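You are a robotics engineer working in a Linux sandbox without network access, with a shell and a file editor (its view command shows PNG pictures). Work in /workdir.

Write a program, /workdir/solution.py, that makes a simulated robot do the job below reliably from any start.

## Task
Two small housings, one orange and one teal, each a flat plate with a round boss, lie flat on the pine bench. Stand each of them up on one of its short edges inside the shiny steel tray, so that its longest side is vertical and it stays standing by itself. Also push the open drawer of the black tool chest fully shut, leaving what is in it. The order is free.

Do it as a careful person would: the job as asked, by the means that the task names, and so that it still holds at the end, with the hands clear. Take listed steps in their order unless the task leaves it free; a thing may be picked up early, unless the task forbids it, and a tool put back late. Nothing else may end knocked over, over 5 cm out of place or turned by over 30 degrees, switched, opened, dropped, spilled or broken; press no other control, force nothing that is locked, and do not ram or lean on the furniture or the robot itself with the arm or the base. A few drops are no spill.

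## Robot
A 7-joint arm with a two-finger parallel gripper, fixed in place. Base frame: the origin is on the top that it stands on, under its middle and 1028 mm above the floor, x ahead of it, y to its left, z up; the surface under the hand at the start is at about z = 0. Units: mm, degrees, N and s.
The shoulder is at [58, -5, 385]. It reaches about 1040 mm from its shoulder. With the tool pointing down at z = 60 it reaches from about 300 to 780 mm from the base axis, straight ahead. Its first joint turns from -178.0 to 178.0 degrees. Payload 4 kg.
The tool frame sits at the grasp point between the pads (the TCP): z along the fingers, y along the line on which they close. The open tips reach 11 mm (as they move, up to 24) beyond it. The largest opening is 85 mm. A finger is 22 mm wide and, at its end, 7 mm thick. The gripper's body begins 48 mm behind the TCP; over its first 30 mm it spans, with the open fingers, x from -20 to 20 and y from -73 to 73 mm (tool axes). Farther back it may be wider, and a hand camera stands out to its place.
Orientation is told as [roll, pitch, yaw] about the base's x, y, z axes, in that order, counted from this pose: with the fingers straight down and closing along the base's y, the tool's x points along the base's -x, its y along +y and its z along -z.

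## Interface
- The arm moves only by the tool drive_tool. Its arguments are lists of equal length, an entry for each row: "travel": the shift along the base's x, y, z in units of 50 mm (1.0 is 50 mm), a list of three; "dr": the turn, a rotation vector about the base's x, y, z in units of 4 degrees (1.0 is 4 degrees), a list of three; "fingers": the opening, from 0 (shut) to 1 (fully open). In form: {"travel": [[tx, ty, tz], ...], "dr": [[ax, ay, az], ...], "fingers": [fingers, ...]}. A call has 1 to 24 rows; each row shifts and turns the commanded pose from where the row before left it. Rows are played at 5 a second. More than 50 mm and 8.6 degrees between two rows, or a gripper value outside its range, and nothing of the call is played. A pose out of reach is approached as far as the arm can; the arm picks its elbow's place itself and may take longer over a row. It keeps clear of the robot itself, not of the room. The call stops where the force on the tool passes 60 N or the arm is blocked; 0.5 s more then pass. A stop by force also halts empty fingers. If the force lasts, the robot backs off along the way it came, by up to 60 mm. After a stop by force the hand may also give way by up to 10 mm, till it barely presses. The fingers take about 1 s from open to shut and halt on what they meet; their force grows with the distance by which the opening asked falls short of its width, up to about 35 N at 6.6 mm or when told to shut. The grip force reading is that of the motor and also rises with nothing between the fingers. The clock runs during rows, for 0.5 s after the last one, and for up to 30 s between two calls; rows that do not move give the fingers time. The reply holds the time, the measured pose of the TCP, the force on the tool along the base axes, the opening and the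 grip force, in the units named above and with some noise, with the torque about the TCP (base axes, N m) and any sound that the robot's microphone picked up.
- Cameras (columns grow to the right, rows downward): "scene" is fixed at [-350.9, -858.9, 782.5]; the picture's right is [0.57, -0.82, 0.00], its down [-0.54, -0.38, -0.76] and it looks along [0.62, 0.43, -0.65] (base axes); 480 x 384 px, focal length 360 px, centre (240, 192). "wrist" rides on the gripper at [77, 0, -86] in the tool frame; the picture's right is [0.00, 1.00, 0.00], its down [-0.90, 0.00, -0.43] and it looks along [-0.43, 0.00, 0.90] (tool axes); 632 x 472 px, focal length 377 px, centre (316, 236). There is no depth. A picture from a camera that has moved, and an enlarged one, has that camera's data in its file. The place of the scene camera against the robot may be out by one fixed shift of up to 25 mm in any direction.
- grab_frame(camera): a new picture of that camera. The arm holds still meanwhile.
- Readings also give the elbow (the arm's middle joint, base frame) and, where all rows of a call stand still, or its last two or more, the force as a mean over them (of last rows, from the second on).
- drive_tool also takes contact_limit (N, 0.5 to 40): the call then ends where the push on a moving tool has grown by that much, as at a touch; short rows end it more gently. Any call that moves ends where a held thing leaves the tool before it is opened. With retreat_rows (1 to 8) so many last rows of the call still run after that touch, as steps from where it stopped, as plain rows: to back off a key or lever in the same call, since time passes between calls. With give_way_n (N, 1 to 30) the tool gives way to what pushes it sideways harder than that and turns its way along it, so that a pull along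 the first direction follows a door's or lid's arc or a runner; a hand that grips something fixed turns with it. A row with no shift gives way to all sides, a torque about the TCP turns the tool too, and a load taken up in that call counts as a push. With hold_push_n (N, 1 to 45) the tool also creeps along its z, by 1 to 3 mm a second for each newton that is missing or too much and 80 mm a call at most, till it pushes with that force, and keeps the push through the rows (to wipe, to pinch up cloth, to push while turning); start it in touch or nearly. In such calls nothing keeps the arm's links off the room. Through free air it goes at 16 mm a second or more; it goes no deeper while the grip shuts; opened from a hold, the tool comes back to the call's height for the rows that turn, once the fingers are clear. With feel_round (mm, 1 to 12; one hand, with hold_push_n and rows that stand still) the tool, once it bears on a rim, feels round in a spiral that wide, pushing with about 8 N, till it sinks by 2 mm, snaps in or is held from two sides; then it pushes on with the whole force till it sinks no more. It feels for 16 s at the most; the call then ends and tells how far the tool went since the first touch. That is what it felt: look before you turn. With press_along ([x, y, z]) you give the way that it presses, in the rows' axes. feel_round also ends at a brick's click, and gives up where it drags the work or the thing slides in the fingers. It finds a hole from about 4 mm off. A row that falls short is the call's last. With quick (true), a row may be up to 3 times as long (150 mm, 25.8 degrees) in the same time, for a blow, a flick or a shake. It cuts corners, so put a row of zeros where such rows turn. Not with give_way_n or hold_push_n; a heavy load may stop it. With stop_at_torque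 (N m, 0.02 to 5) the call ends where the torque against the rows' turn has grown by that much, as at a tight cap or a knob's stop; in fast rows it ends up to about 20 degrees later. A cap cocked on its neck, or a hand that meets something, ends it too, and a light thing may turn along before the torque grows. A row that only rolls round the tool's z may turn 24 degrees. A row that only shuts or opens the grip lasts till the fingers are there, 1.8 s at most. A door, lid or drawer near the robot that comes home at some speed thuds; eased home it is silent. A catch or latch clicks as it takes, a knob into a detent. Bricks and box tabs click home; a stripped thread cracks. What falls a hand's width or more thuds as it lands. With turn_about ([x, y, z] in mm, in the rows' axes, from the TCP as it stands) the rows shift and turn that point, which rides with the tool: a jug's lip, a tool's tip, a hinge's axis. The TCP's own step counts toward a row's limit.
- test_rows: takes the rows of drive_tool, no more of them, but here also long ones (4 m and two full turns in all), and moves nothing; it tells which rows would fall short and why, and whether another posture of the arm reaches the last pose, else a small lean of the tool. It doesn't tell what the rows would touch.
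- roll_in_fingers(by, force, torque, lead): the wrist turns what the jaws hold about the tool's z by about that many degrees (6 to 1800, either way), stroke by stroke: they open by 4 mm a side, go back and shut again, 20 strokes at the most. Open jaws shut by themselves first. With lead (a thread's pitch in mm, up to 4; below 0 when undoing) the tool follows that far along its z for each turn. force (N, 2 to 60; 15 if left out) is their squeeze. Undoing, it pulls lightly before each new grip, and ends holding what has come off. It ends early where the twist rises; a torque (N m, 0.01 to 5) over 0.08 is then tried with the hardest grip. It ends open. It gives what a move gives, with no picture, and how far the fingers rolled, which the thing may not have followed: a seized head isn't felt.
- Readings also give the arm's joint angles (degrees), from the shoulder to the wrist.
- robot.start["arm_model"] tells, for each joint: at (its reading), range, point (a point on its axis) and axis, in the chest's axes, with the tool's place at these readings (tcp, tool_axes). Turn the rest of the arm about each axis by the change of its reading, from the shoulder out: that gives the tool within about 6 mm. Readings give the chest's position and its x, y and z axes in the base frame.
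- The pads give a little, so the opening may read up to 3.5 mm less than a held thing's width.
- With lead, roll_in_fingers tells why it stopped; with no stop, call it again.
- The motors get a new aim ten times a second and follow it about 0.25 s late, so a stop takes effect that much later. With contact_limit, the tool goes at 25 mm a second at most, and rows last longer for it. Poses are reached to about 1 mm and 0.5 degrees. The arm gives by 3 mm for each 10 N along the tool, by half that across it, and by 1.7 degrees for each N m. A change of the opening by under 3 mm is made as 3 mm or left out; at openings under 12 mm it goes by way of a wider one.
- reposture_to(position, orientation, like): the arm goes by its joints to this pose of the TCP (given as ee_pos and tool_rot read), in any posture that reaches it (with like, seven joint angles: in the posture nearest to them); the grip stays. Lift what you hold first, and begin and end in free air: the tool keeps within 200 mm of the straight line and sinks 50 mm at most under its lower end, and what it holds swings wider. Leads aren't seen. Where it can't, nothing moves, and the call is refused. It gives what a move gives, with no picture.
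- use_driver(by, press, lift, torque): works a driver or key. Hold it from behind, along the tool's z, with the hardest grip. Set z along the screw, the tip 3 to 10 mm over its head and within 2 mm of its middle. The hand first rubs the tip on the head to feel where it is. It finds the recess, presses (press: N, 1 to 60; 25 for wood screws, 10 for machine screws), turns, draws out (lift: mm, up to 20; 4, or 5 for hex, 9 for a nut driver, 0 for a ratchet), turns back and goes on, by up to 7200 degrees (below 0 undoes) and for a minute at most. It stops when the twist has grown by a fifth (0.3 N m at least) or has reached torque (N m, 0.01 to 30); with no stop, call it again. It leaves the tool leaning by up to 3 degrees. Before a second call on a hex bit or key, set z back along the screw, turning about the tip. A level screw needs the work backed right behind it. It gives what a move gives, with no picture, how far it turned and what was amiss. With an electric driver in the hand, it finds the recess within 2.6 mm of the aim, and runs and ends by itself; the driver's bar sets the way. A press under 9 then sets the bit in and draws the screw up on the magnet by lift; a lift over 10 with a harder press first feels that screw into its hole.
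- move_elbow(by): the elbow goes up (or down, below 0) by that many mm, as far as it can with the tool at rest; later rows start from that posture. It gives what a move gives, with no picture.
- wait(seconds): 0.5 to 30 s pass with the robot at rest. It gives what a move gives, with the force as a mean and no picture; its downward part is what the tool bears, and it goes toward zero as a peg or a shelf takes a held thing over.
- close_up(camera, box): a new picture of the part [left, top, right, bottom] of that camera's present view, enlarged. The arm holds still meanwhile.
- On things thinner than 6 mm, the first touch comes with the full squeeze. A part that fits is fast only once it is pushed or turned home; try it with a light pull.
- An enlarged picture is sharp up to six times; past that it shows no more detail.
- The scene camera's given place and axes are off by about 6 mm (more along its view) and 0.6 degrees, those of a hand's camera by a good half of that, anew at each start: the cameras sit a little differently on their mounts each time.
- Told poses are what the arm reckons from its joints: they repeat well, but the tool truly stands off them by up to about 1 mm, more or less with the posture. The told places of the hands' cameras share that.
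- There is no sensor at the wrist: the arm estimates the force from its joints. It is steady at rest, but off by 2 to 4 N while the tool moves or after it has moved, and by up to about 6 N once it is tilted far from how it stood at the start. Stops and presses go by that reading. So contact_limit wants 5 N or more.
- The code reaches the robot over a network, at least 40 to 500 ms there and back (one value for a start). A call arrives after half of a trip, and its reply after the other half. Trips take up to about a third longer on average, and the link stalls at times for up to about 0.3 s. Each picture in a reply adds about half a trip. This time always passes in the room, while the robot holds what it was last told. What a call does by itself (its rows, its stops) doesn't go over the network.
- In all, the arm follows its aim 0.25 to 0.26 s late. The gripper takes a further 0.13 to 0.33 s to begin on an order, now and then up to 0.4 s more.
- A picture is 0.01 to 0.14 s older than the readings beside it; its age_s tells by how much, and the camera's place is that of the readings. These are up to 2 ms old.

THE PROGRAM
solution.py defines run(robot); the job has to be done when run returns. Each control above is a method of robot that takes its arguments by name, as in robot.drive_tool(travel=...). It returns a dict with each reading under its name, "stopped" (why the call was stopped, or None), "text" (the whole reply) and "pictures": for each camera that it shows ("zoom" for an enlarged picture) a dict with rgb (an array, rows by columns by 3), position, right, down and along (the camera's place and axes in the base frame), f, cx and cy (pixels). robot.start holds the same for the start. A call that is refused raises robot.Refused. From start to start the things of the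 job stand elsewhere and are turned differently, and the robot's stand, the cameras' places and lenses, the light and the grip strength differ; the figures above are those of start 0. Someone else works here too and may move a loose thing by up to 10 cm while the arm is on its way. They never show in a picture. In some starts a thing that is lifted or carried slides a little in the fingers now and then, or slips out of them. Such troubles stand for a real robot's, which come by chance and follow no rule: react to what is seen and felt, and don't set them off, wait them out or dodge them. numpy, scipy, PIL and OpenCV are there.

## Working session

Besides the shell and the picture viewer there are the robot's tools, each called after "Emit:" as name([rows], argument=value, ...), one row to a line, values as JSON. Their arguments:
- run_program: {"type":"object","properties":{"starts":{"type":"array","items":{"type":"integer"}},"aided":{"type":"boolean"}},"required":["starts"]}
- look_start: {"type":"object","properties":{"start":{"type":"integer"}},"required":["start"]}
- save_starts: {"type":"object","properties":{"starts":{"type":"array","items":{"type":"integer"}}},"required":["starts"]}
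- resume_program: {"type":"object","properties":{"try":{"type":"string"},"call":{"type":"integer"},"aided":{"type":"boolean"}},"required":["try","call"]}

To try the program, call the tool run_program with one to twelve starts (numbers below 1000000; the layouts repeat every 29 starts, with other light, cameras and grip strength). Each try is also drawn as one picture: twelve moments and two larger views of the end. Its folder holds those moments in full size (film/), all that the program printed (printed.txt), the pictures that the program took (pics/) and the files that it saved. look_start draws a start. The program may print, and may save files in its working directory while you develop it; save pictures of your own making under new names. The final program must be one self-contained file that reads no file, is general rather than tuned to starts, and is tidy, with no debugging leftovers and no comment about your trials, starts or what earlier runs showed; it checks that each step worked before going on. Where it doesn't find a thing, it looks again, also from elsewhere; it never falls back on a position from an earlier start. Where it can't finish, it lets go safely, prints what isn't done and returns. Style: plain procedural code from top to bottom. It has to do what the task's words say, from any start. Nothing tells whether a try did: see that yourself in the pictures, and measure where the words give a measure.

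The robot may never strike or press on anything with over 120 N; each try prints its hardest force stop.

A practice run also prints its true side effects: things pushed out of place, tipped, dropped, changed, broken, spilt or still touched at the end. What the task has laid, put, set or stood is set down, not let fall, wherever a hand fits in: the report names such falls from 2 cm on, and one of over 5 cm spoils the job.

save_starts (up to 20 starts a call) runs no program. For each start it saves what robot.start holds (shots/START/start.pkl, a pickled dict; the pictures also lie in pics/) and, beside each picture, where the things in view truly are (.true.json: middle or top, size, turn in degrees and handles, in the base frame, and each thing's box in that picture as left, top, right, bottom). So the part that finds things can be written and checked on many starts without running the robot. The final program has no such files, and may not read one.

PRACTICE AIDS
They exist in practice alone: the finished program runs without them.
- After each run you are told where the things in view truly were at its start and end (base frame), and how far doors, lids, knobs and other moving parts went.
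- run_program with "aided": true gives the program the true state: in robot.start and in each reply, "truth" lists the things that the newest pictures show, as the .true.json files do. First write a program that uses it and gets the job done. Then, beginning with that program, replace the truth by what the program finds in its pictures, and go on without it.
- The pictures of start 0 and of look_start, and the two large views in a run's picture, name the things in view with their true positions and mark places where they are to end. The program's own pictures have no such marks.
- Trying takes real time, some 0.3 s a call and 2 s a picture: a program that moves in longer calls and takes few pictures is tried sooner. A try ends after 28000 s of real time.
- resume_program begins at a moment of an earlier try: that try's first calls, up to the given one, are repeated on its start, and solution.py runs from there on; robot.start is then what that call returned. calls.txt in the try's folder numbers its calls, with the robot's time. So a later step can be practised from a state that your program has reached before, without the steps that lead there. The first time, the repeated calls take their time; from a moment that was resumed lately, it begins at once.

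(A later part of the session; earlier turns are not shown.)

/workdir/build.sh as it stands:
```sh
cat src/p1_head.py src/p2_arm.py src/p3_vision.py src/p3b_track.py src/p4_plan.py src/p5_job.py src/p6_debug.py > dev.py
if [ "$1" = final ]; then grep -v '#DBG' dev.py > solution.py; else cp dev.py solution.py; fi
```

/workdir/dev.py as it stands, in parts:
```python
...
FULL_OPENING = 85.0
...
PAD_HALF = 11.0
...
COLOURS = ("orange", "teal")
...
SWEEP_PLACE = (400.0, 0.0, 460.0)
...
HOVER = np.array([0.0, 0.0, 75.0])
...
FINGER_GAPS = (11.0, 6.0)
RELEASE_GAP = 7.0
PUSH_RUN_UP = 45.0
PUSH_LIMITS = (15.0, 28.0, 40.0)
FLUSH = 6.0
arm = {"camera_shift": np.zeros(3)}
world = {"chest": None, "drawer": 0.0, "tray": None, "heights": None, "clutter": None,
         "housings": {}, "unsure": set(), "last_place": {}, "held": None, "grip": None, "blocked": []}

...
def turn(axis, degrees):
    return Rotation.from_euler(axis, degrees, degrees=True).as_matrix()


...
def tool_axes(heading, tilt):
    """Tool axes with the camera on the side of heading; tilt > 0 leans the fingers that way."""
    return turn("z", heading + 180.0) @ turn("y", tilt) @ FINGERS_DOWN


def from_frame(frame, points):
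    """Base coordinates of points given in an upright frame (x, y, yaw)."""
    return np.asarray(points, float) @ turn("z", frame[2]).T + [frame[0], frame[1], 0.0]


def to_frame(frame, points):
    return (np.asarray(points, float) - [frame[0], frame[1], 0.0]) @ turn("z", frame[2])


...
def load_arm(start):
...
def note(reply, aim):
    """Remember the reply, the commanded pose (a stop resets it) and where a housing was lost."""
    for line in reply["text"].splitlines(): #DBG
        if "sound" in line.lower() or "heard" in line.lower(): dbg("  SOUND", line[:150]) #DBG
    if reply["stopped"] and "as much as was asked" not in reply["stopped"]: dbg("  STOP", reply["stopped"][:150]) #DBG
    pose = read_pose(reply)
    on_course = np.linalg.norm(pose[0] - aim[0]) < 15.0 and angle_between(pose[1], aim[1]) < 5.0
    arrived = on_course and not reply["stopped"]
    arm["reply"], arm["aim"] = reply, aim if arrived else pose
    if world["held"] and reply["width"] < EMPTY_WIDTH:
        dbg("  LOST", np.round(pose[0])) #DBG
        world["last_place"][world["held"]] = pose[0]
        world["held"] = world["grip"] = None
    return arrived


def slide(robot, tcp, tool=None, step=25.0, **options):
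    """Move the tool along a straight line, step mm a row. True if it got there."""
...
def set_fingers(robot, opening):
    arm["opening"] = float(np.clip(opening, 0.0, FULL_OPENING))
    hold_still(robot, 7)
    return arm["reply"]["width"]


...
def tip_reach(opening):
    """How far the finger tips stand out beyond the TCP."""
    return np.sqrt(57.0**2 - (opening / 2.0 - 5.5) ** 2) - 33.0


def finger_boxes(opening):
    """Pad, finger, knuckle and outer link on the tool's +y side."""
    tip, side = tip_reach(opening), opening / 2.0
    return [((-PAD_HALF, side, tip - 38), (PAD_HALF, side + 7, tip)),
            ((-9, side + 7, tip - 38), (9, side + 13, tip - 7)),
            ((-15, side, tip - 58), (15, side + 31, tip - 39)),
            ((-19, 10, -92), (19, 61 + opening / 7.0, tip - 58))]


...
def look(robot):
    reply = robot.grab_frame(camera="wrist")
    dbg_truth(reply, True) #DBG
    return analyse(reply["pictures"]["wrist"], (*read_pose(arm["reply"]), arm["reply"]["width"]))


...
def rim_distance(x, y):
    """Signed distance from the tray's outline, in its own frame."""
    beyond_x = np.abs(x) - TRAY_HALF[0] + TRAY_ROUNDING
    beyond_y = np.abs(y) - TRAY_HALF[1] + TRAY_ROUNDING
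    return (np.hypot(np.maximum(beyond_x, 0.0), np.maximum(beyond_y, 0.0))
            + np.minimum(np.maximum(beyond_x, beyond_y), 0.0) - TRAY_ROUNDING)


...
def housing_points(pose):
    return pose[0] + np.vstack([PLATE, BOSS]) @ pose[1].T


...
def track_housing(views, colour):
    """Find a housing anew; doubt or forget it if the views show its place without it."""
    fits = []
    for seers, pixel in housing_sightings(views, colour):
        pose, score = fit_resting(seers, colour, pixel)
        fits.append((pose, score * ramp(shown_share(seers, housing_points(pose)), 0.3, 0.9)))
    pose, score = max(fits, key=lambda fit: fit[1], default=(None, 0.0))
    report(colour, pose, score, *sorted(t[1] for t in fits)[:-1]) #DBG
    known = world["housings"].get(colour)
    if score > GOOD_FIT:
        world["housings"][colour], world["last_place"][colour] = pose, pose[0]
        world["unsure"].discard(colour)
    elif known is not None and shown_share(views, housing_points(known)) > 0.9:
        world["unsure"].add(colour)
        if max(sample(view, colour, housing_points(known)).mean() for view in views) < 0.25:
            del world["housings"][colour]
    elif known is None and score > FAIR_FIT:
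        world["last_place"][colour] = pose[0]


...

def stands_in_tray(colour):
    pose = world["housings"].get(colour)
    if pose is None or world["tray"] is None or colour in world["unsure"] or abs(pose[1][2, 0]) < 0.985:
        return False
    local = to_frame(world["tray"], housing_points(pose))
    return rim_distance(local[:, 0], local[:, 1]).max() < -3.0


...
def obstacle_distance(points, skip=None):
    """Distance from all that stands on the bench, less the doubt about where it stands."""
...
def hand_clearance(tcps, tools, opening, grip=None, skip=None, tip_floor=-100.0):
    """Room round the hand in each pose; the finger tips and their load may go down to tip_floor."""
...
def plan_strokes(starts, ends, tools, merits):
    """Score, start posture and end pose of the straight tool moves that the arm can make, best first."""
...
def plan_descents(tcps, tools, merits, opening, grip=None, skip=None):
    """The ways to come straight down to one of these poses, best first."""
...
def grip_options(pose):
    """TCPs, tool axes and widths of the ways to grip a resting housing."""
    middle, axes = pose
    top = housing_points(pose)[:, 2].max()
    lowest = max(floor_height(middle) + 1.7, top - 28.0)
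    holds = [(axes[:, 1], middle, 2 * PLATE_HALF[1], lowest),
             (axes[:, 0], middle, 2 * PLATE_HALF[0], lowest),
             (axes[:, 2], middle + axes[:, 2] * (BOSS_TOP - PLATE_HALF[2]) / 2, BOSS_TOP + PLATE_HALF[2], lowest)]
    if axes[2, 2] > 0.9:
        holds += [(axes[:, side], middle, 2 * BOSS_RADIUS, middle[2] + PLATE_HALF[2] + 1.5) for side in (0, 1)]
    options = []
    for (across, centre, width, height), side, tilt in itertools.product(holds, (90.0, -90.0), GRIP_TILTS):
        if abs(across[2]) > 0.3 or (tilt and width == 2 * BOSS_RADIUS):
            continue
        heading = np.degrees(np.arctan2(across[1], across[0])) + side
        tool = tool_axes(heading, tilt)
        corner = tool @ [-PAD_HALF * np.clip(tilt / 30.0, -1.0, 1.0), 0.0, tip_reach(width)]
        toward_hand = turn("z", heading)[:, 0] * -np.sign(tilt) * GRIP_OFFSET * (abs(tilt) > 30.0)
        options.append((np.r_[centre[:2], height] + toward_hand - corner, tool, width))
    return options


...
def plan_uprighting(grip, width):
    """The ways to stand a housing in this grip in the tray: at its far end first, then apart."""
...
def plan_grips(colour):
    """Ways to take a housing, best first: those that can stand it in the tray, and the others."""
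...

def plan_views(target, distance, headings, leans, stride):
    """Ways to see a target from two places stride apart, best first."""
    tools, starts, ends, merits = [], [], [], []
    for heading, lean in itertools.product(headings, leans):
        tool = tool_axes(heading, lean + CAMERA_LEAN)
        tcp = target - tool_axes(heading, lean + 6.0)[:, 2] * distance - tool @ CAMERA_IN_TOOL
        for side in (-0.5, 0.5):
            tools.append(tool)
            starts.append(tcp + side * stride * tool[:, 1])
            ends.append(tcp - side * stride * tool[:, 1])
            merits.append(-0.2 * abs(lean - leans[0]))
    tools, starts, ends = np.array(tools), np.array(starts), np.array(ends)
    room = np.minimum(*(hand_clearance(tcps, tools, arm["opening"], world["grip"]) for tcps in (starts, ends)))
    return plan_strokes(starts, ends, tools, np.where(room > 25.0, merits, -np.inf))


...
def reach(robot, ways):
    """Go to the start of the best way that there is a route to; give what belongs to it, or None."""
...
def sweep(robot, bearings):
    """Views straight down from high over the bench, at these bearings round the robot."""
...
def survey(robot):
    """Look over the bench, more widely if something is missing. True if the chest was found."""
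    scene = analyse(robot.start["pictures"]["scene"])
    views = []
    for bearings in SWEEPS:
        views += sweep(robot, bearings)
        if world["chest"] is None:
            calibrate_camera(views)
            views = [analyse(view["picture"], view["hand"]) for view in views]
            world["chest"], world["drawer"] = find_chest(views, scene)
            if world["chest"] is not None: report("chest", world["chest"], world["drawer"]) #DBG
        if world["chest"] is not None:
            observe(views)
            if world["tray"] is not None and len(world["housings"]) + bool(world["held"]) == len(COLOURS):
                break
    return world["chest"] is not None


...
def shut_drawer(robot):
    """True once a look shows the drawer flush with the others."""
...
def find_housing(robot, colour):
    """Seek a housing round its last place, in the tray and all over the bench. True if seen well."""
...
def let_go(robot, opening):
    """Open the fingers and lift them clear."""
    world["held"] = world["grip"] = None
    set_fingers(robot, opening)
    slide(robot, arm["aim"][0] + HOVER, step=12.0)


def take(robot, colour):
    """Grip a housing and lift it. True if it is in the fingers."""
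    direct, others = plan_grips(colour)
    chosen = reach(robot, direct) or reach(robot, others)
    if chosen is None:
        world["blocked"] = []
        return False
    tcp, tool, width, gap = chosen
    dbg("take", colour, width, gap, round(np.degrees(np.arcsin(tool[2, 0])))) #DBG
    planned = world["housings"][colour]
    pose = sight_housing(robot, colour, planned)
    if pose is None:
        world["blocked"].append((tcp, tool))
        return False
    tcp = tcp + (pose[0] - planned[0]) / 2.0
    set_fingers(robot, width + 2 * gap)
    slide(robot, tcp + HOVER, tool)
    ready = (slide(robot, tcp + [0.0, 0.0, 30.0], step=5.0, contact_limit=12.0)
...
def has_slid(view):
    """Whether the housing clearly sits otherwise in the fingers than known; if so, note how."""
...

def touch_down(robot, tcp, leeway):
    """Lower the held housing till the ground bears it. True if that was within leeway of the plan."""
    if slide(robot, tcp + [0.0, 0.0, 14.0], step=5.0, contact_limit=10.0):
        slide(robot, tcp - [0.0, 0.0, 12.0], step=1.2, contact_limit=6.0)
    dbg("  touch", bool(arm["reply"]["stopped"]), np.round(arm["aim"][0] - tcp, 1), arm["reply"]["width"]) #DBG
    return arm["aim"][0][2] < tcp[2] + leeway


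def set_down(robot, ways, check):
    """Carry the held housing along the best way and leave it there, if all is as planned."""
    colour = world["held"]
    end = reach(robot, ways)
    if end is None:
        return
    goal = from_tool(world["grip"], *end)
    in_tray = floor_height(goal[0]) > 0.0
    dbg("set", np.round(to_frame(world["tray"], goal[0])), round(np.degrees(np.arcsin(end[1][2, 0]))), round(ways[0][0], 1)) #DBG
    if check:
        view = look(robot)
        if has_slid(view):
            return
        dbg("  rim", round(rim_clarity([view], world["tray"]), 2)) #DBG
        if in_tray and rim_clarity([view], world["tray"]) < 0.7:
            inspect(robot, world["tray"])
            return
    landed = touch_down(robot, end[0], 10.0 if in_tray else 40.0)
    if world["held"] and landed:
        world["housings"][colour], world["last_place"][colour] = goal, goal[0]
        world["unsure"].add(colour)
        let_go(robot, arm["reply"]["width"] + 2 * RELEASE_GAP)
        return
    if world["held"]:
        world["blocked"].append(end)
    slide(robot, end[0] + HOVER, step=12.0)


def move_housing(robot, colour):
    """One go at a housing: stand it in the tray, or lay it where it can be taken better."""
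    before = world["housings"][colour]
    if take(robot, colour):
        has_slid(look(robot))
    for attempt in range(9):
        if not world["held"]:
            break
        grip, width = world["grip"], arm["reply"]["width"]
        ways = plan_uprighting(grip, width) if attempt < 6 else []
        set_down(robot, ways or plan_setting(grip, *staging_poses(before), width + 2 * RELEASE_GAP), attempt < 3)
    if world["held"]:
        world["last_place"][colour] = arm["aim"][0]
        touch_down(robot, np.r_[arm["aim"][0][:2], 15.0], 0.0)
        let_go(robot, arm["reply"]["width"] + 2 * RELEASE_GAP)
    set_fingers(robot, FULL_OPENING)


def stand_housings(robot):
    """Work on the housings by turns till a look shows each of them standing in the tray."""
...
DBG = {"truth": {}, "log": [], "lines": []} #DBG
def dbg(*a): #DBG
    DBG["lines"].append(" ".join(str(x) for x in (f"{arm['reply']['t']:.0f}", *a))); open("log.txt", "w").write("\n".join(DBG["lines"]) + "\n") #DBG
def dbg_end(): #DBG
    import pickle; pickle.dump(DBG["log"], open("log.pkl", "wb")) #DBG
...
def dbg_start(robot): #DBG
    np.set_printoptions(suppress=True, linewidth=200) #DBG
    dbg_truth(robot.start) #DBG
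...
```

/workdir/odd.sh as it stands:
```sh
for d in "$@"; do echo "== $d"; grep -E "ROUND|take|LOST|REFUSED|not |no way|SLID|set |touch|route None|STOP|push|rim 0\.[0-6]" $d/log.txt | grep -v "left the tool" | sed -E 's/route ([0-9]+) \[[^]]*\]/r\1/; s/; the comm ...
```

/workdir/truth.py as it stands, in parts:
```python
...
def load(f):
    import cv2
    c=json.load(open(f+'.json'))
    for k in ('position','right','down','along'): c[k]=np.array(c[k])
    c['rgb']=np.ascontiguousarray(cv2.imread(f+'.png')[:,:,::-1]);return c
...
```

Emit:
run_program(starts=[51,52,53,54,56,57])

```text
start 51: the program ran to its end; ended at 196 s after 89 calls; force stops 0; side effects: none; picture: runs/015_start51/film.png
truly, at the start (base frame, mm): orange printed housing middle [95.0, 275.0, 10.0], turned -54.0 degrees; screw tray top [460.0, 320.0, 4.0], turned -90.0 degrees; teal printed housing middle [341.0, 373.0, 10.0], turned 19.0 degrees; tool chest tape drawer middle [930.0, 333.0, 38.0], slid to 120.0 (shut 0.0, open 242.0); screw tray middle [460.0, 320.0, 20.0], turned -90.0 degrees; red tape roll middle [660.0, 291.0, 30.0], turned 2.0 degrees; orange tape roll middle [739.0, 284.0, 30.0], turned -1.0 degrees; forty grit flap disc middle [703.0, 409.0, 26.0], turned 1.0 degrees; tape measure middle [300.0, 500.0, 33.0], turned -60.0 degrees; yellow tape roll middle [814.0, 287.0, 30.0], turned -1.0 degrees
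truly, at the end (base frame, mm): orange printed housing middle [447.0, 359.0, 29.0], turned 35.0 degrees; screw tray top [460.0, 320.0, 4.0], turned -90.0 degrees; teal printed housing middle [458.0, 281.0, 29.0], turned -21.0 degrees; tool chest tape drawer middle [930.0, 453.0, 38.0], slid to 0.0 (shut 0.0, open 242.0); screw tray middle [460.0, 320.0, 20.0], turned -90.0 degrees; tape measure middle [300.0, 500.0, 33.0], turned -60.0 degrees; blue tape roll middle [228.0, 619.0, 390.0], turned -3.0 degrees
truly, parts that move: tool chest tape drawer slides from 0 (shut) to 242 (open) mm: 120 at the start, -0 to 120 on the way, 0 at the end; tool chest driver drawer slides from 0 (shut) to 242 (open) mm: 0 at the start, 0 to 0 on the way, 0 at the end; tool chest bit drawer slides from 0 (shut) to 242 (open) mm: 0 at the start, 0 to 0 on the way, 0 at the end; tool chest wrench drawer slides from 0 (shut) to 242 (open) mm: 0 at the start, 0 to 0 on the way, 0 at the end; tool chest socket drawer slides from 0 (shut) to 242 (open) mm: 0 at the start, 0 to 0 on the way, 0 at the end
Done: drawer shut, both housings stand in the tray.

start 52: the program ran to its end; ended at 239 s after 94 calls; force stops 0; side effects: none; picture: runs/015_start52/film.png
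truly, at the start (base frame, mm): orange printed housing middle [485.0, -194.0, 10.0], turned 94.0 degrees; screw tray top [320.0, -460.0, 4.0], turned 180.0 degrees; teal printed housing middle [190.0, -202.0, 10.0], turned 99.0 degrees; tool chest tape drawer middle [333.0, -930.0, 38.0], slid to 120.0 (shut 0.0, open 242.0); screw tray middle [320.0, -460.0, 20.0], turned 180.0 degrees; red tape roll middle [291.0, -660.0, 30.0], turned -88.0 degrees; tape measure middle [500.0, -300.0, 33.0], turned -150.0 degrees; forty grit flap disc middle [409.0, -703.0, 26.0], turned -89.0 degrees; orange tape roll middle [284.0, -739.0, 30.0], turned -91.0 degrees
truly, at the end (base frame, mm): orange printed housing middle [356.0, -461.0, 29.0], turned -163.0 degrees; screw tray top [320.0, -460.0, 4.0], turned 180.0 degrees; teal printed housing middle [280.0, -462.0, 29.0], turned 172.0 degrees; tool chest tape drawer middle [453.0, -930.0, 38.0], slid to 0.0 (shut 0.0, open 242.0); screw tray middle [320.0, -460.0, 20.0], turned 180.0 degrees; tape measure middle [500.0, -300.0, 33.0], turned -150.0 degrees
truly, parts that move: tool chest tape drawer slides from 0 (shut) to 242 (open) mm: 120 at the start, -0 to 120 on the way, 0 at the end; tool chest bit drawer slides from 0 (shut) to 242 (open) mm: 0 at the start, 0 to 0 on the way, 0 at the end; tool chest wrench drawer slides from 0 (shut) to 242 (open) mm: 0 at the start, 0 to 0 on the way, 0 at the end; tool chest driver drawer slides from 0 (shut) to 242 (open) mm: 0 at the start, 0 to 0 on the way, 0 at the end; tool chest socket drawer slides from 0 (shut) to 242 (open) mm: 0 at the start, 0 to 0 on the way, 0 at the end
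Done: drawer shut, both housings stand in the tray.

start 53: the program ran to its end; ended at 301 s after 112 calls; force stops 0; side effects: none; picture: runs/015_start53/film.png
truly, at the start (base frame, mm): orange printed housing middle [245.0, -163.0, 10.0], turned -91.0 degrees; screw tray top [320.0, -360.0, 4.0], turned 180.0 degrees; teal printed housing middle [184.0, -260.0, 10.0], turned 90.0 degrees; tool chest tape drawer middle [333.0, -830.0, 38.0], slid to 120.0 (shut 0.0, open 242.0); screw tray middle [320.0, -360.0, 20.0], turned 180.0 degrees; red tape roll middle [291.0, -560.0, 30.0], turned -88.0 degrees; tape measure middle [500.0, -200.0, 33.0], turned -150.0 degrees; forty grit flap disc middle [409.0, -603.0, 26.0], turned -89.0 degrees; orange tape roll middle [284.0, -639.0, 30.0], turned -91.0 degrees; yellow tape roll middle [287.0, -715.0, 30.0], turned -91.0 degrees
truly, at the end (base frame, mm): orange printed housing middle [288.0, -374.0, 29.0], turned -52.0 degrees; screw tray top [320.0, -360.0, 4.0], turned 180.0 degrees; teal printed housing middle [356.0, -361.0, 29.0], turned 74.0 degrees; tool chest tape drawer middle [453.0, -830.0, 38.0], slid to -0.0 (shut 0.0, open 242.0); screw tray middle [320.0, -360.0, 20.0], turned 180.0 degrees; tape measure middle [500.0, -200.0, 33.0], turned -150.0 degrees
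truly, parts that move: tool chest tape drawer slides from 0 (shut) to 242 (open) mm: 120 at the start, 0 to 120 on the way, -0 at the end; tool chest bit drawer slides from 0 (shut) to 242 (open) mm: 0 at the start, 0 to 0 on the way, 0 at the end; tool chest wrench drawer slides from 0 (shut) to 242 (open) mm: 0 at the start, 0 to 0 on the way, 0 at the end; tool chest driver drawer slides from 0 (shut) to 242 (open) mm: 0 at the start, 0 to 0 on the way, 0 at the end; tool chest socket drawer slides from 0 (shut) to 242 (open) mm: 0 at the start, 0 to 0 on the way, 0 at the end
Done: drawer shut, both housings stand in the tray.

start 54: the program ran to its end; ended at 252 s after 115 calls; force stops 0; side effects: none; picture: runs/015_start54/film.png
truly, at the start (base frame, mm): orange printed housing middle [389.0, 446.0, 10.0], turned -130.0 degrees; screw tray top [445.0, 7.0, 4.0], turned -135.0 degrees; teal printed housing middle [310.0, 304.0, 10.0], turned -179.0 degrees; tool chest tape drawer middle [787.0, -316.0, 38.0], slid to 120.0 (shut 0.0, open 242.0); nine millimeter hex socket middle [699.0, -132.0, 262.0], turned -46.0 degrees; red tape roll middle [567.0, -155.0, 30.0], turned -43.0 degrees; orange tape roll middle [617.0, -215.0, 30.0], turned -46.0 degrees; yellow tape roll middle [673.0, -266.0, 30.0], turned -46.0 degrees; tool chest socket drawer middle [877.0, -226.0, 254.0], slid to 0.0 (shut 0.0, open 242.0); forty grit flap disc middle [681.0, -102.0, 26.0], turned -44.0 degrees; tool chest wrench drawer middle [877.0, -226.0, 204.0], slid to 0.0 (shut 0.0, open 242.0); green tape roll middle [722.0, -327.0, 30.0], turned -45.0 degrees; screw tray middle [445.0, 7.0, 20.0], turned -135.0 degrees; tool chest lid middle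 [913.0, -190.0, 362.0], turned to -0.0 degrees (shut 0.0, open 80.0); sixty grit flap disc middle [770.0, -200.0, 26.0], turned -45.0 degrees; tool chest bit drawer middle [877.0, -226.0, 154.0], slid to 0.0 (shut 0.0, open 242.0)
truly, at the end (base frame, mm): orange printed housing middle [466.0, 34.0, 29.0], turned 130.0 degrees; screw tray top [445.0, 7.0, 4.0], turned -135.0 degrees; teal printed housing middle [421.0, -15.0, 29.0], turned -151.0 degrees; tool chest tape drawer middle [872.0, -231.0, 38.0], slid to -0.0 (shut 0.0, open 242.0); screw tray middle [445.0, 7.0, 20.0], turned -135.0 degrees; tape measure middle [459.0, 248.0, 33.0], turned -105.0 degrees; blue tape roll middle [492.0, 383.0, 390.0], turned -48.0 degrees; teal tape roll middle [435.0, 440.0, 390.0], turned -43.0 degrees
truly, parts that move: tool chest tape drawer slides from 0 (shut) to 242 (open) mm: 120 at the start, -0 to 120 on the way, -0 at the end; tool chest socket drawer slides from 0 (shut) to 242 (open) mm: 0 at the start, 0 to 0 on the way, 0 at the end; tool chest wrench drawer slides from 0 (shut) to 242 (open) mm: 0 at the start, 0 to 0 on the way, 0 at the end; tool chest lid turns from 0 (shut) to 80 (open) degrees: -0 at the start, -0 to -0 on the way, -0 at the end; tool chest bit drawer slides from 0 (shut) to 242 (open) mm: 0 at the start, 0 to 0 on the way, 0 at the end; tool chest driver drawer slides from 0 (shut) to 242 (open) mm: 0 at the start, 0 to 0 on the way, 0 at the end
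Done: drawer shut, both housings stand in the tray.

start 56: the program ran to its end; ended at 223 s after 92 calls; force stops 0; side effects: none; picture: runs/015_start56/film.png
truly, at the start (base frame, mm): orange printed housing middle [378.0, 197.0, 10.0], turned 147.0 degrees; screw tray top [481.0, -99.0, 4.0], turned -135.0 degrees; teal printed housing middle [325.0, -145.0, 10.0], turned 38.0 degrees; tool chest tape drawer middle [823.0, -422.0, 38.0], slid to 120.0 (shut 0.0, open 242.0); green tape roll middle [415.0, 390.0, 390.0], turned -49.0 degrees; tape measure middle [495.0, 142.0, 33.0], turned -105.0 degrees; screw tray middle [481.0, -99.0, 20.0], turned -135.0 degrees; yellow tape roll middle [358.0, 445.0, 390.0], turned -45.0 degrees
truly, at the end (base frame, mm): orange printed housing middle [502.0, -78.0, 29.0], turned -135.0 degrees; screw tray top [481.0, -99.0, 4.0], turned -135.0 degrees; teal printed housing middle [456.0, -124.0, 29.0], turned 45.0 degrees; tool chest tape drawer middle [908.0, -337.0, 38.0], slid to 0.0 (shut 0.0, open 242.0); screw tray middle [481.0, -99.0, 20.0], turned -135.0 degrees; tape measure middle [495.0, 142.0, 33.0], turned -105.0 degrees
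truly, parts that move: tool chest tape drawer slides from 0 (shut) to 242 (open) mm: 120 at the start, 0 to 120 on the way, 0 at the end; tool chest bit drawer slides from 0 (shut) to 242 (open) mm: 0 at the start, 0 to 0 on the way, 0 at the end; tool chest wrench drawer slides from 0 (shut) to 242 (open) mm: 0 at the start, 0 to 0 on the way, 0 at the end; tool chest driver drawer slides from 0 (shut) to 242 (open) mm: 0 at the start, 0 to 0 on the way, 0 at the end; tool chest socket drawer slides from 0 (shut) to 242 (open) mm: 0 at the start, 0 to 0 on the way, 0 at the end
Done: drawer shut, both housings stand in the tray.

start 57: the program ran to its end; ended at 258 s after 117 calls; force stops 0; side effects: none; picture: runs/015_start57/film.png
truly, at the start (base frame, mm): orange printed housing middle [377.0, 295.0, 10.0], turned 8.0 degrees; screw tray top [445.0, -64.0, 4.0], turned -135.0 degrees; teal printed housing middle [259.0, 185.0, 10.0], turned -8.0 degrees; tool chest tape drawer middle [787.0, -386.0, 38.0], slid to 120.0 (shut 0.0, open 242.0); red tape roll middle [567.0, -226.0, 30.0], turned -43.0 degrees; orange tape roll middle [617.0, -286.0, 30.0], turned -46.0 degrees; yellow tape roll middle [673.0, -337.0, 30.0], turned -46.0 degrees; forty grit flap disc middle [681.0, -172.0, 26.0], turned -44.0 degrees; screw tray middle [445.0, -64.0, 20.0], turned -135.0 degrees; tool chest socket drawer middle [877.0, -297.0, 254.0], slid to 0.0 (shut 0.0, open 242.0); green tape roll middle [722.0, -398.0, 30.0], turned -45.0 degrees; tool chest wrench drawer middle [877.0, -297.0, 204.0], slid to 0.0 (shut 0.0, open 242.0); tool chest lid middle [913.0, -261.0, 362.0], turned to -0.0 degrees (shut 0.0, open 80.0); sixty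 grit flap disc middle [770.0, -270.0, 26.0], turned -45.0 degrees
truly, at the end (base frame, mm): orange printed housing middle [482.0, -29.0, 29.0], turned 46.0 degrees; screw tray top [446.0, -65.0, 4.0], turned -135.0 degrees; teal printed housing middle [418.0, -92.0, 29.0], turned 45.0 degrees; tool chest tape drawer middle [872.0, -301.0, 38.0], slid to 0.0 (shut 0.0, open 242.0); screw tray middle [446.0, -65.0, 20.0], turned -135.0 degrees
truly, parts that move: tool chest tape drawer slides from 0 (shut) to 242 (open) mm: 120 at the start, -0 to 120 on the way, 0 at the end; tool chest socket drawer slides from 0 (shut) to 242 (open) mm: 0 at the start, 0 to 0 on the way, 0 at the end; tool chest wrench drawer slides from 0 (shut) to 242 (open) mm: 0 at the start, 0 to 0 on the way, 0 at the end; tool chest lid turns from 0 (shut) to 80 (open) degrees: -0 at the start, -0 to -0 on the way, -0 at the end; tool chest bit drawer slides from 0 (shut) to 242 (open) mm: 0 at the start, 0 to 0 on the way, 0 at the end; tool chest driver drawer slides from 0 (shut) to 242 (open) mm: 0 at the start, 0 to 0 on the way, 0 at the end
Done: drawer shut, both housings stand in the tray.
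```

```bash
cd /workdir && cp solution.py v/solution_015.py && sh odd.sh runs/015*
```

```text
== runs/015_start51
52 push 15 2.2 True [-1 0.2 0.2]|62 ROUND orange|80 take orange 40 11 -40|104 set [45 18 29] 50 20.1|111 touch True [0.6 -0.1 3.5] 39.9|124 ROUND teal|145 take teal 40 11 55|169 set [-45 -0 29] -35 34.6|176 touch True [0.8 0 4.9] 39.9|
== runs/015_start52
68 push 15 3.2 True [3.5 0.1 4 ]|81 ROUND orange|103 take orange 40 11 45|120 SLID|133 set [45 0 29] -33 31.5|141 touch True [-0.5 -0.1 0.3] 40|162 ROUND teal|180 take teal 40 11 55|207 set [-45 0 29] -35 35.3|207 SLID|210 set [-45 0 29] -37 42|218 touch True [-0.3 -0.1 0 ] 40|
== runs/015_start53
69 push 15 4.7 True [-1.7 -0.9 -0.2]|82 ROUND orange|99 take orange 40 11 45|127 set [-33 -18 29] -45 22.7|136 touch True [-0.2 -0.5 0.3] 40|156 ROUND teal|179 take teal 50 11 -15|205 set [-190 78 7] -15 75.6|214 touch True [-0.4 0.2 -0.2] 49.9|243 take teal 40 11 55|274 set [45 0 29] -35 32.8|274 SLID|276 set [45 0 29] -31 41.1|284 touch True [0.4 -0.2 0.8] 40|
== runs/015_start54
54 push 15 4.6 True [-2 -1.7 -0.4]|64 ROUND orange|97 take orange 40 11 -35|111 REFUSED [33 54 -31 122 -39 -35 -134] [21 54 -33 118 -77 -74 -28] it found no way there; nothing moved|111 no way None|122 set [33 0 29] 55 17.8|129 touch True [0.7 -0.5 0.2] 39.9|144 ROUND teal|157 take teal 40 11 15|181 set [52 218 7] 15 72.4|188 touch True [1 0.7 0.2] 39.9|207 take teal 40 11 55|232 set [-33 -0 29] -35 26.9|239 touch True [-0.2 0 2.1] 39.9|
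== runs/015_start56
64 push 15 6.2 True [-1.3 0.8 -2 ]|75 ROUND orange|96 take orange 40 11 45|123 set [33 0 29] -45 20.1|131 touch True [0.5 0.1 0.2] 40|146 ROUND teal|170 take teal 40 11 55|196 set [-33 0 29] -35 33.9|204 touch True [-0.1 0.4 0.2] 40|
== runs/015_start57
59 push 15 7.9 True [-5.4 0.7 1.7]|68 ROUND orange|96 take orange 40 11 45|118 LOST [382 26 152]|153 take orange 40 11 -15|167 SLID|171 set [45 0 29] -14 37.2|178 touch True [0.2 -0.4 -0.5] 40|191 ROUND teal|211 take teal 40 11 50|234 set [-45 -0 29] -40 32.7|234 SLID|235 set [-45 -0 29] -38 43.4|242 touch True [0.3 0.3 3.5] 40|
```

View /workdir/runs/015_start57/film.png

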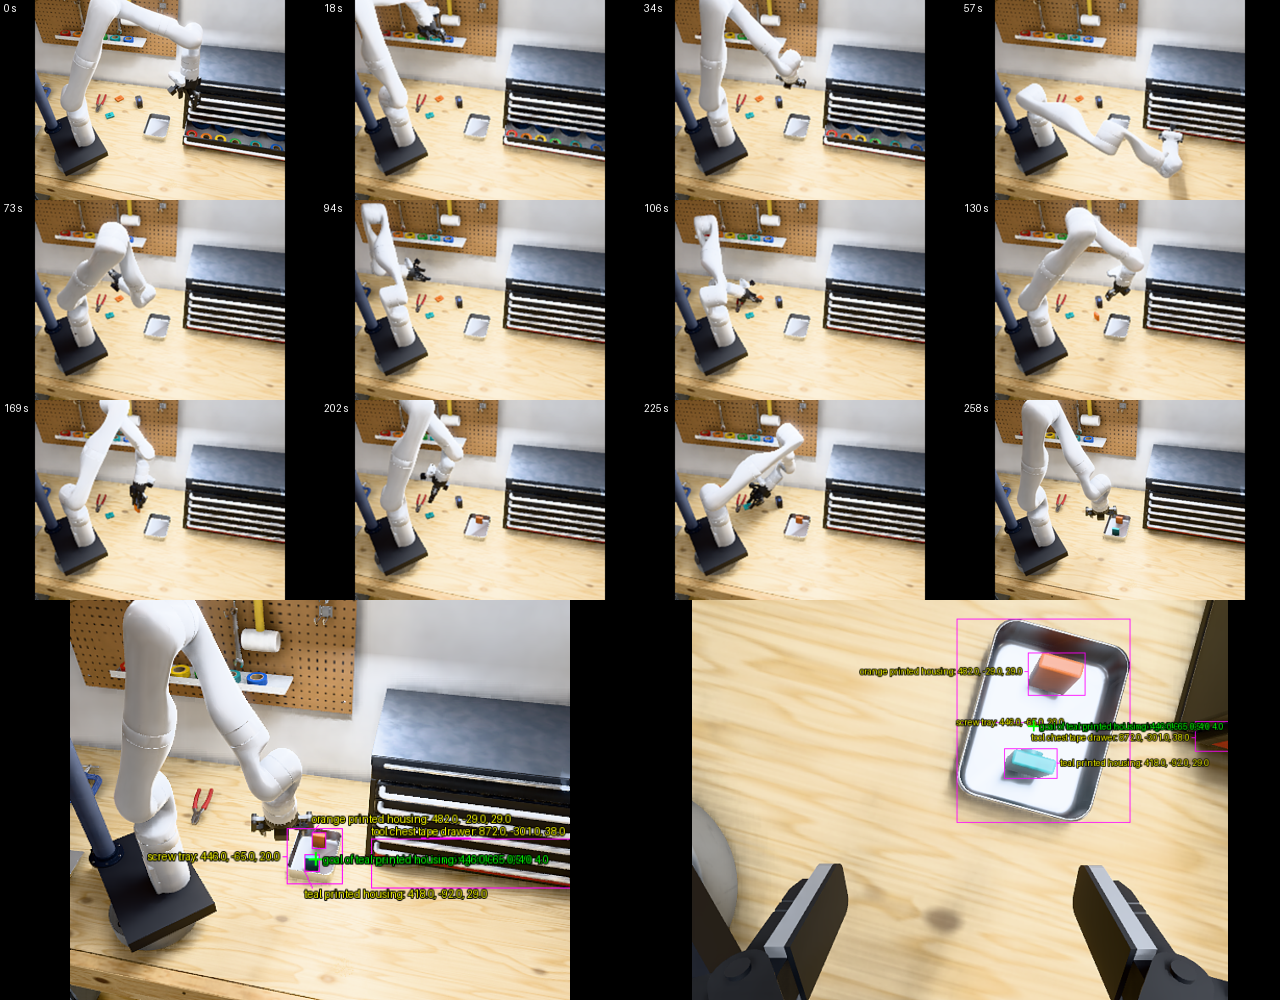

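```bash
cd /workdir && python3 - <<'EOF'
import re
def sub(path, old, new):
    s = open(path).read()
    assert s.count(old) == 1, (path, old, s.count(old))
    open(path, "w").write(s.replace(old, new))

sub("src/p1_head.py", 'RELEASE_GAP = 7.0\n', 'RELEASE_GAP = 7.0\nDRAG_LENGTH = 30.0\n')
sub("src/p1_head.py", '''         "housings": {}, "unsure": set(), "last_place": {}, "held": None, "grip": None, "blocked": []}''',
 '''         "housings": {}, "last_place": {}, "unsure": set(), "fallen": set(),
         "held": None, "grip": None, "blocked": []}''')
sub("src/p2_arm.py", '''        world["last_place"][world["held"]] = pose[0]
''', '''        world["last_place"][world["held"]] = pose[0]
        world["fallen"].add(world["held"])
''')
sub("src/p3_vision.py", '''def finger_boxes(opening):''', '''def lowest_tip(tilt, opening):
    """In the tool frame: the middle of the finger tips' lowest edges when the hand leans by tilt."""
    return np.array([-PAD_HALF * np.clip(tilt / 30.0, -1.0, 1.0), 0.0, tip_reach(opening)])


def finger_boxes(opening):''')
sub("src/p4_plan.py", '''        corner = tool @ [-PAD_HALF * np.clip(tilt / 30.0, -1.0, 1.0), 0.0, tip_reach(width)]
''', '')
sub("src/p4_plan.py", '''toward_hand - corner, tool, width))''', '''toward_hand - tool @ lowest_tip(tilt, width), tool, width))''')
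sub("src/p4_plan.py", '''def plan_views(''', '''def plan_drag(colour):
    """Ways to set the shut finger tips on a housing, best first, and the shift that gives it most room."""
    pose = world["housings"].pop(colour)
    outline = housing_points(pose)
    shifts = np.array([turn("z", bearing)[:, 0] * DRAG_LENGTH for bearing in range(0, 360, 15)])
    room = np.minimum(obstacle_distance(outline + shifts[:, None]).min(axis=1), 40.0)
    off_reach = np.abs(np.hypot(*(pose[0] + shifts - arm["points"][1])[:, :2].T) - SWEEP_PLACE[0])
    shift = shifts[np.argmax(room - 0.1 * off_reach)]
    headings, tilts = np.array(list(itertools.product(range(0, 360, 20), (0.0, -30.0, 30.0, 50.0)))).T
    tools = np.array([tool_axes(heading, tilt) for heading, tilt in zip(headings, tilts)])
    top = np.r_[pose[0][:2], outline[:, 2].max()]
    tcps = np.array([top - tool @ lowest_tip(tilt, 0.0) for tool, tilt in zip(tools, tilts)])
    merits = np.where(hand_clearance(tcps + shift, tools, 0.0) > 0.0, -0.3 * np.abs(tilts), -np.inf)
    ways = plan_descents(tcps, tools, merits, 0.0)
    world["housings"][colour] = pose
    return ways, shift


def plan_views(''')
sub("src/p5_job.py", '''def take(robot, colour):
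    """Grip a housing and lift it. True if it is in the fingers."""
    direct, others = plan_grips(colour)
    chosen = reach(robot, direct) or reach(robot, others)
    if chosen is None:
        world["blocked"] = []
        return False
    tcp, tool, width, gap = chosen
''', '''def touch_down(robot, tcp, leeway):
    """Lower the tool till something bears it or its load. True if that was within leeway of the plan."""
    if slide(robot, tcp + [0.0, 0.0, 14.0], step=5.0, contact_limit=10.0):
        slide(robot, tcp - [0.0, 0.0, 12.0], step=1.2, contact_limit=6.0)
    dbg("  touch", bool(arm["reply"]["stopped"]), np.round(arm["aim"][0] - tcp, 1), arm["reply"]["width"]) #DBG
    return arm["aim"][0][2] < tcp[2] + leeway


def drag(robot, colour):
    """Draw a housing that cannot be gripped toward more room, with the finger tips on its top."""
    set_fingers(robot, 0.0)
    ways, shift = plan_drag(colour)
    end = reach(robot, ways)
    dbg("DRAG", colour, len(ways), np.round(shift), end and round(np.degrees(np.arcsin(end[1][2, 0])))) #DBG
    if end is not None:
        if touch_down(robot, end[0], 8.0) and arm["reply"]["stopped"]:
            slide(robot, arm["aim"][0] - [0.0, 0.0, 1.0])
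            dbg("  pressing", arm["reply"]["ft_force"]) #DBG
            slide(robot, arm["aim"][0] + shift, step=3.0, contact_limit=20.0)
            dbg("  dragged", arm["reply"]["ft_force"], bool(arm["reply"]["stopped"])) #DBG
        slide(robot, arm["aim"][0] + HOVER, step=12.0)


def take(robot, colour, chosen):
    """From above the chosen grip: take a housing and lift it. True if it is in the fingers."""
    tcp, tool, width, gap = chosen
''')
s = open("src/p5_job.py").read()
a = s.index('def touch_down(robot, tcp, leeway):\n    """Lower the held')
b = s.index('def set_down(')
s = s[:a] + s[b:]
open("src/p5_job.py", "w").write(s)
sub("src/p5_job.py", '''    del world["housings"][colour]
    slide(''', '''    world["fallen"].discard(colour)
    del world["housings"][colour]
    slide(''')
sub("src/p5_job.py", '''    if take(robot, colour):
        has_slid(look(robot))
''', '''    direct, others = plan_grips(colour)
    chosen = reach(robot, direct) or reach(robot, others)
    if chosen is None:
        world["blocked"] = []
        drag(robot, colour)
    elif take(robot, colour, chosen):
        has_slid(look(robot))
''')
sub("src/p3b_track.py", '''def stands_in_tray(colour):
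    pose = world["housings"].get(colour)
    if pose is None or world["tray"] is None or colour in world["unsure"] or abs(pose[1][2, 0]) < 0.985:
        return False
    local = to_frame(world["tray"], housing_points(pose))
    return rim_distance(local[:, 0], local[:, 1]).max() < -3.0''', '''def stands_in_tray(colour):
    """Whether a housing was seen upright in the tray, clear of its wall, and did not fall there."""
    pose = world["housings"].get(colour)
    if pose is None or world["tray"] is None or colour in world["unsure"] | world["fallen"]:
        return False
    local = to_frame(world["tray"], housing_points(pose))
    return abs(pose[1][2, 0]) > 0.985 and rim_distance(local[:, 0], local[:, 1]).max() < -3.0''')
sub("src/p5_job.py", '''        views += sweep(robot, bearings)
        if world["chest"] is None:''', '''        views += sweep(robot, bearings)
        if not views:
            continue
        if world["chest"] is None:''')
EOF
sed -i 's/ROUND|take|/ROUND|DRAG|pressing|dragged|TOSS|take|/' odd.sh
cat > src/chaos.py <<'EOF'


def run(robot):
    """Test harness: make awkward states by letting a housing go near the tray's wall, then recover."""
    dbg_start(robot)
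    load_arm(robot.start)
    outward = (arm["aim"][0] - arm["points"][1])[:2]
    outward *= min(1.0, SWEEP_PLACE[0] / np.linalg.norm(outward))
    slide(robot, np.r_[arm["points"][1][:2] + outward, SWEEP_PLACE[2]], step=35.0)
    survey(robot)
    shut_drawer(robot)
    rnd = np.random.default_rng(int(abs(robot.start["ee_pos"][0] * 100 + robot.start["pictures"]["scene"]["position"][0] * 1000)))
    for episode in range(4):
        colour = COLOURS[episode % 2]
        for _ in range(5):
            if not find_housing(robot, colour):
                continue
            direct, others = plan_grips(colour)
            chosen = reach(robot, direct) or reach(robot, others)
            if chosen is not None and take(robot, colour, chosen):
                break
        if world["held"]:
            grip = world["grip"]
            spot = from_frame(world["tray"], [rnd.choice([-1, 1]) * rnd.uniform(45, 65), rnd.choice([-1, 1]) * rnd.uniform(15, 45), 75.0])
            tools = np.array([tool_axes(h, t) for h in range(0, 360, 30) for t in (-30, -10, 10, 30)])
            tcps = spot - tools @ grip[0]
            room = hand_clearance(tcps, tools, 70.0, grip)
            end = reach(robot, plan_strokes(tcps + HOVER, tcps, tools, np.where(room > 0, rnd.uniform(0, 30, len(tools)), -np.inf)))
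            if end is not None and slide(robot, end[0], step=10.0) and world["held"]:
                dbg("TOSS", colour, np.round(to_frame(world["tray"], spot)))
                world["last_place"][colour] = spot
                world["fallen"].add(colour)
                let_go(robot, 70.0)
            elif world["held"]:
                set_down(robot, plan_uprighting(world["grip"], arm["reply"]["width"]), False)
            set_fingers(robot, FULL_OPENING)
        stand_housings(robot)
        dbg("TOSS end", [stands_in_tray(c) for c in COLOURS])
        print(episode, [bool(stands_in_tray(c)) for c in COLOURS], end=" ")
    dbg("END"); dbg_end()
EOF
sh build.sh && python3 lint.py solution.py && cat dev.py src/chaos.py > solution.py
```

```text
undefined set()
unused ['run']
dup set()
dbg_end unbound {'pickle'}
dbg_route unbound {'pickle'}
long []
```

Emit:
run_program(starts=[0,3,7,11], aided=true)

```text
start 0: the program ran to its end; ended at 1021 s after 401 calls; force stops 0; side effects: none; picture: runs/016_start0/film.png
truly, at the start (base frame, mm): orange printed housing middle [455.0, -132.0, 10.0], turned 174.0 degrees; screw tray top [270.0, -410.0, 4.0], turned 180.0 degrees; teal printed housing middle [82.0, -259.0, 10.0], turned 90.0 degrees; tool chest tape drawer middle [283.0, -880.0, 38.0], slid to 120.0 (shut 0.0, open 242.0); blue tape roll middle [569.0, -178.0, 390.0], turned -93.0 degrees; tape measure middle [450.0, -250.0, 33.0], turned -150.0 degrees; teal tape roll middle [568.0, -97.0, 390.0], turned -88.0 degrees; rubber mallet middle [610.0, -191.0, 626.0], turned 179.0 degrees; spanner middle [610.0, -114.0, 491.0], turned 168.0 degrees; green tape roll middle [569.0, -18.0, 390.0], turned -94.0 degrees; screw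 tray middle [270.0, -410.0, 20.0], turned 180.0 degrees; yellow tape roll middle [567.0, 61.0, 390.0], turned -90.0 degrees; pliers middle [408.0, 7.0, 8.0], turned -170.0 degrees; forty grit flap disc middle [359.0, -653.0, 26.0], turned -89.0 degrees
truly, at the end (base frame, mm): orange printed housing middle [217.0, -392.0, 29.0], turned -115.0 degrees; screw tray top [259.0, -388.0, 4.0], turned -172.0 degrees; teal printed housing middle [308.0, -383.0, 29.0], turned 180.0 degrees; tool chest tape drawer middle [403.0, -880.0, 38.0], slid to 0.0 (shut 0.0, open 242.0); screw tray middle [259.0, -388.0, 20.0], turned -172.0 degrees; tape measure middle [450.0, -250.0, 33.0], turned -150.0 degrees; blue tape roll middle [569.0, -178.0, 390.0], turned -93.0 degrees; teal tape roll middle [568.0, -97.0, 390.0], turned -88.0 degrees; pliers middle [408.0, 7.0, 8.0], turned -170.0 degrees
truly, parts that move: tool chest tape drawer slides from 0 (shut) to 242 (open) mm: 120 at the start, -0 to 120 on the way, 0 at the end; tool chest wrench drawer slides from 0 (shut) to 242 (open) mm: 0 at the start, 0 to 0 on the way, 0 at the end; tool chest bit drawer slides from 0 (shut) to 242 (open) mm: 0 at the start, 0 to 0 on the way, 0 at the end; tool chest socket drawer slides from 0 (shut) to 242 (open) mm: 0 at the start, 0 to 0 on the way, 0 at the end; tool chest driver drawer slides from 0 (shut) to 242 (open) mm: 0 at the start, 0 to 0 on the way, 0 at the end; tool chest lid turns from 0 (shut) to 80 (open) degrees: -0 at the start, -0 to -0 on the way, -0 at the end
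0 [True, True] 1 [True, True] 2 [True, True] 3 [True, True]

start 3: the program ran to its end; ended at 3914 s after 1877 calls; force stops 0; side effects: orange housing on the floor; teal housing on the floor; screw tray was pushed out of place; screw tray was dropped, not set down; picture: runs/016_start3/film.png
truly, at the start (base frame, mm): orange printed housing middle [236.0, -157.0, 10.0], turned 171.0 degrees; screw tray top [270.0, -410.0, 4.0], turned 180.0 degrees; teal printed housing middle [146.0, -271.0, 10.0], turned 40.0 degrees; tool chest tape drawer middle [283.0, -880.0, 38.0], slid to 120.0 (shut 0.0, open 242.0); tape measure middle [450.0, -250.0, 33.0], turned -150.0 degrees; screw tray middle [270.0, -410.0, 20.0], turned 180.0 degrees; red tape roll middle [241.0, -610.0, 30.0], turned -88.0 degrees
truly, at the end (base frame, mm): orange printed housing middle [-499.0, -493.0, -1018.0], turned 120.0 degrees; screw tray top [-718.0, -339.0, -1024.0], turned 176.0 degrees; teal printed housing middle [-491.0, -368.0, -1018.0], turned -174.0 degrees; tool chest tape drawer middle [403.0, -880.0, 38.0], slid to 0.0 (shut 0.0, open 242.0)
truly, parts that move: tool chest tape drawer slides from 0 (shut) to 242 (open) mm: 120 at the start, -0 to 120 on the way, 0 at the end; tool chest wrench drawer slides from 0 (shut) to 242 (open) mm: 0 at the start, 0 to 0 on the way, 0 at the end; tool chest bit drawer slides from 0 (shut) to 242 (open) mm: 0 at the start, 0 to 0 on the way, 0 at the end; tool chest socket drawer slides from 0 (shut) to 242 (open) mm: 0 at the start, 0 to 0 on the way, 0 at the end; tool chest driver drawer slides from 0 (shut) to 242 (open) mm: 0 at the start, 0 to 0 on the way, 0 at the end
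0 [True, True] 1 [False, False] 2 [False, False] 3 [False, False]

start 7: the program ran to its end; ended at 1031 s after 429 calls; force stops 0; side effects: none; picture: runs/016_start7/film.png
truly, at the start (base frame, mm): orange printed housing middle [292.0, 568.0, 10.0], turned -46.0 degrees; screw tray top [360.0, 320.0, 4.0], turned -90.0 degrees; teal printed housing middle [68.0, 267.0, 10.0], turned -101.0 degrees; tool chest tape drawer middle [830.0, 333.0, 38.0], slid to 120.0 (shut 0.0, open 242.0); tape measure middle [200.0, 500.0, 33.0], turned -60.0 degrees; blue tape roll middle [128.0, 619.0, 390.0], turned -3.0 degrees; screw tray middle [360.0, 320.0, 20.0], turned -90.0 degrees; red tape roll middle [560.0, 291.0, 30.0], turned 2.0 degrees; rubber mallet middle [141.0, 660.0, 626.0], turned -91.0 degrees; orange tape roll middle [639.0, 284.0, 30.0], turned -1.0 degrees
truly, at the end (base frame, mm): orange printed housing middle [361.0, 351.0, 29.0], turned -61.0 degrees; screw tray top [360.0, 320.0, 4.0], turned -90.0 degrees; teal printed housing middle [364.0, 288.0, 29.0], turned -1.0 degrees; tool chest tape drawer middle [830.0, 453.0, 38.0], slid to 0.0 (shut 0.0, open 242.0); screw tray middle [360.0, 320.0, 20.0], turned -90.0 degrees; tape measure middle [200.0, 500.0, 33.0], turned -60.0 degrees; blue tape roll middle [128.0, 619.0, 390.0], turned -3.0 degrees
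truly, parts that move: tool chest tape drawer slides from 0 (shut) to 242 (open) mm: 120 at the start, -0 to 120 on the way, 0 at the end; tool chest driver drawer slides from 0 (shut) to 242 (open) mm: 0 at the start, 0 to 0 on the way, 0 at the end; tool chest bit drawer slides from 0 (shut) to 242 (open) mm: 0 at the start, 0 to 0 on the way, 0 at the end; tool chest wrench drawer slides from 0 (shut) to 242 (open) mm: 0 at the start, 0 to 0 on the way, 0 at the end; tool chest socket drawer slides from 0 (shut) to 242 (open) mm: 0 at the start, 0 to 0 on the way, 0 at the end; tool chest lid turns from 0 (shut) to 80 (open) degrees: -0 at the start, -0 to -0 on the way, -0 at the end
0 [True, True] 1 [True, True] 2 [True, True] 3 [True, True]

start 11: the program ran to its end; ended at 747 s after 319 calls; force stops 0; side effects: none; picture: runs/016_start11/film.png
truly, at the start (base frame, mm): orange printed housing middle [369.0, -7.0, 10.0], turned -40.0 degrees; screw tray top [516.0, -64.0, 4.0], turned -135.0 degrees; teal printed housing middle [574.0, 86.0, 10.0], turned 69.0 degrees; tool chest tape drawer middle [858.0, -386.0, 38.0], slid to 120.0 (shut 0.0, open 242.0); blue tape roll middle [563.0, 312.0, 390.0], turned -48.0 degrees; teal tape roll middle [505.0, 369.0, 390.0], turned -43.0 degrees; rubber mallet middle [601.0, 332.0, 626.0], turned -136.0 degrees; tape measure middle [530.0, 177.0, 33.0], turned -105.0 degrees; pliers middle [318.0, 329.0, 8.0], turned -125.0 degrees; screw tray middle [516.0, -64.0, 20.0], turned -135.0 degrees; spanner middle [726.0, 207.0, 694.0], turned -147.0 degrees
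truly, at the end (base frame, mm): orange printed housing middle [552.0, -30.0, 29.0], turned -144.0 degrees; screw tray top [516.0, -63.0, 4.0], turned -135.0 degrees; teal printed housing middle [493.0, -90.0, 29.0], turned 148.0 degrees; tool chest tape drawer middle [943.0, -301.0, 38.0], slid to 0.0 (shut 0.0, open 242.0); screw tray middle [516.0, -63.0, 20.0], turned -135.0 degrees; tape measure middle [530.0, 177.0, 33.0], turned -105.0 degrees; blue tape roll middle [563.0, 312.0, 390.0], turned -48.0 degrees
truly, parts that move: tool chest tape drawer slides from 0 (shut) to 242 (open) mm: 120 at the start, -0 to 120 on the way, 0 at the end; tool chest wrench drawer slides from 0 (shut) to 242 (open) mm: 0 at the start, 0 to 0 on the way, 0 at the end; tool chest bit drawer slides from 0 (shut) to 242 (open) mm: 0 at the start, 0 to 0 on the way, 0 at the end; tool chest socket drawer slides from 0 (shut) to 242 (open) mm: 0 at the start, 0 to 0 on the way, 0 at the end; tool chest driver drawer slides from 0 (shut) to 242 (open) mm: 0 at the start, 0 to 0 on the way, 0 at the end
0 [True, True] 1 [True, True] 2 [True, True] 3 [True, True]
```

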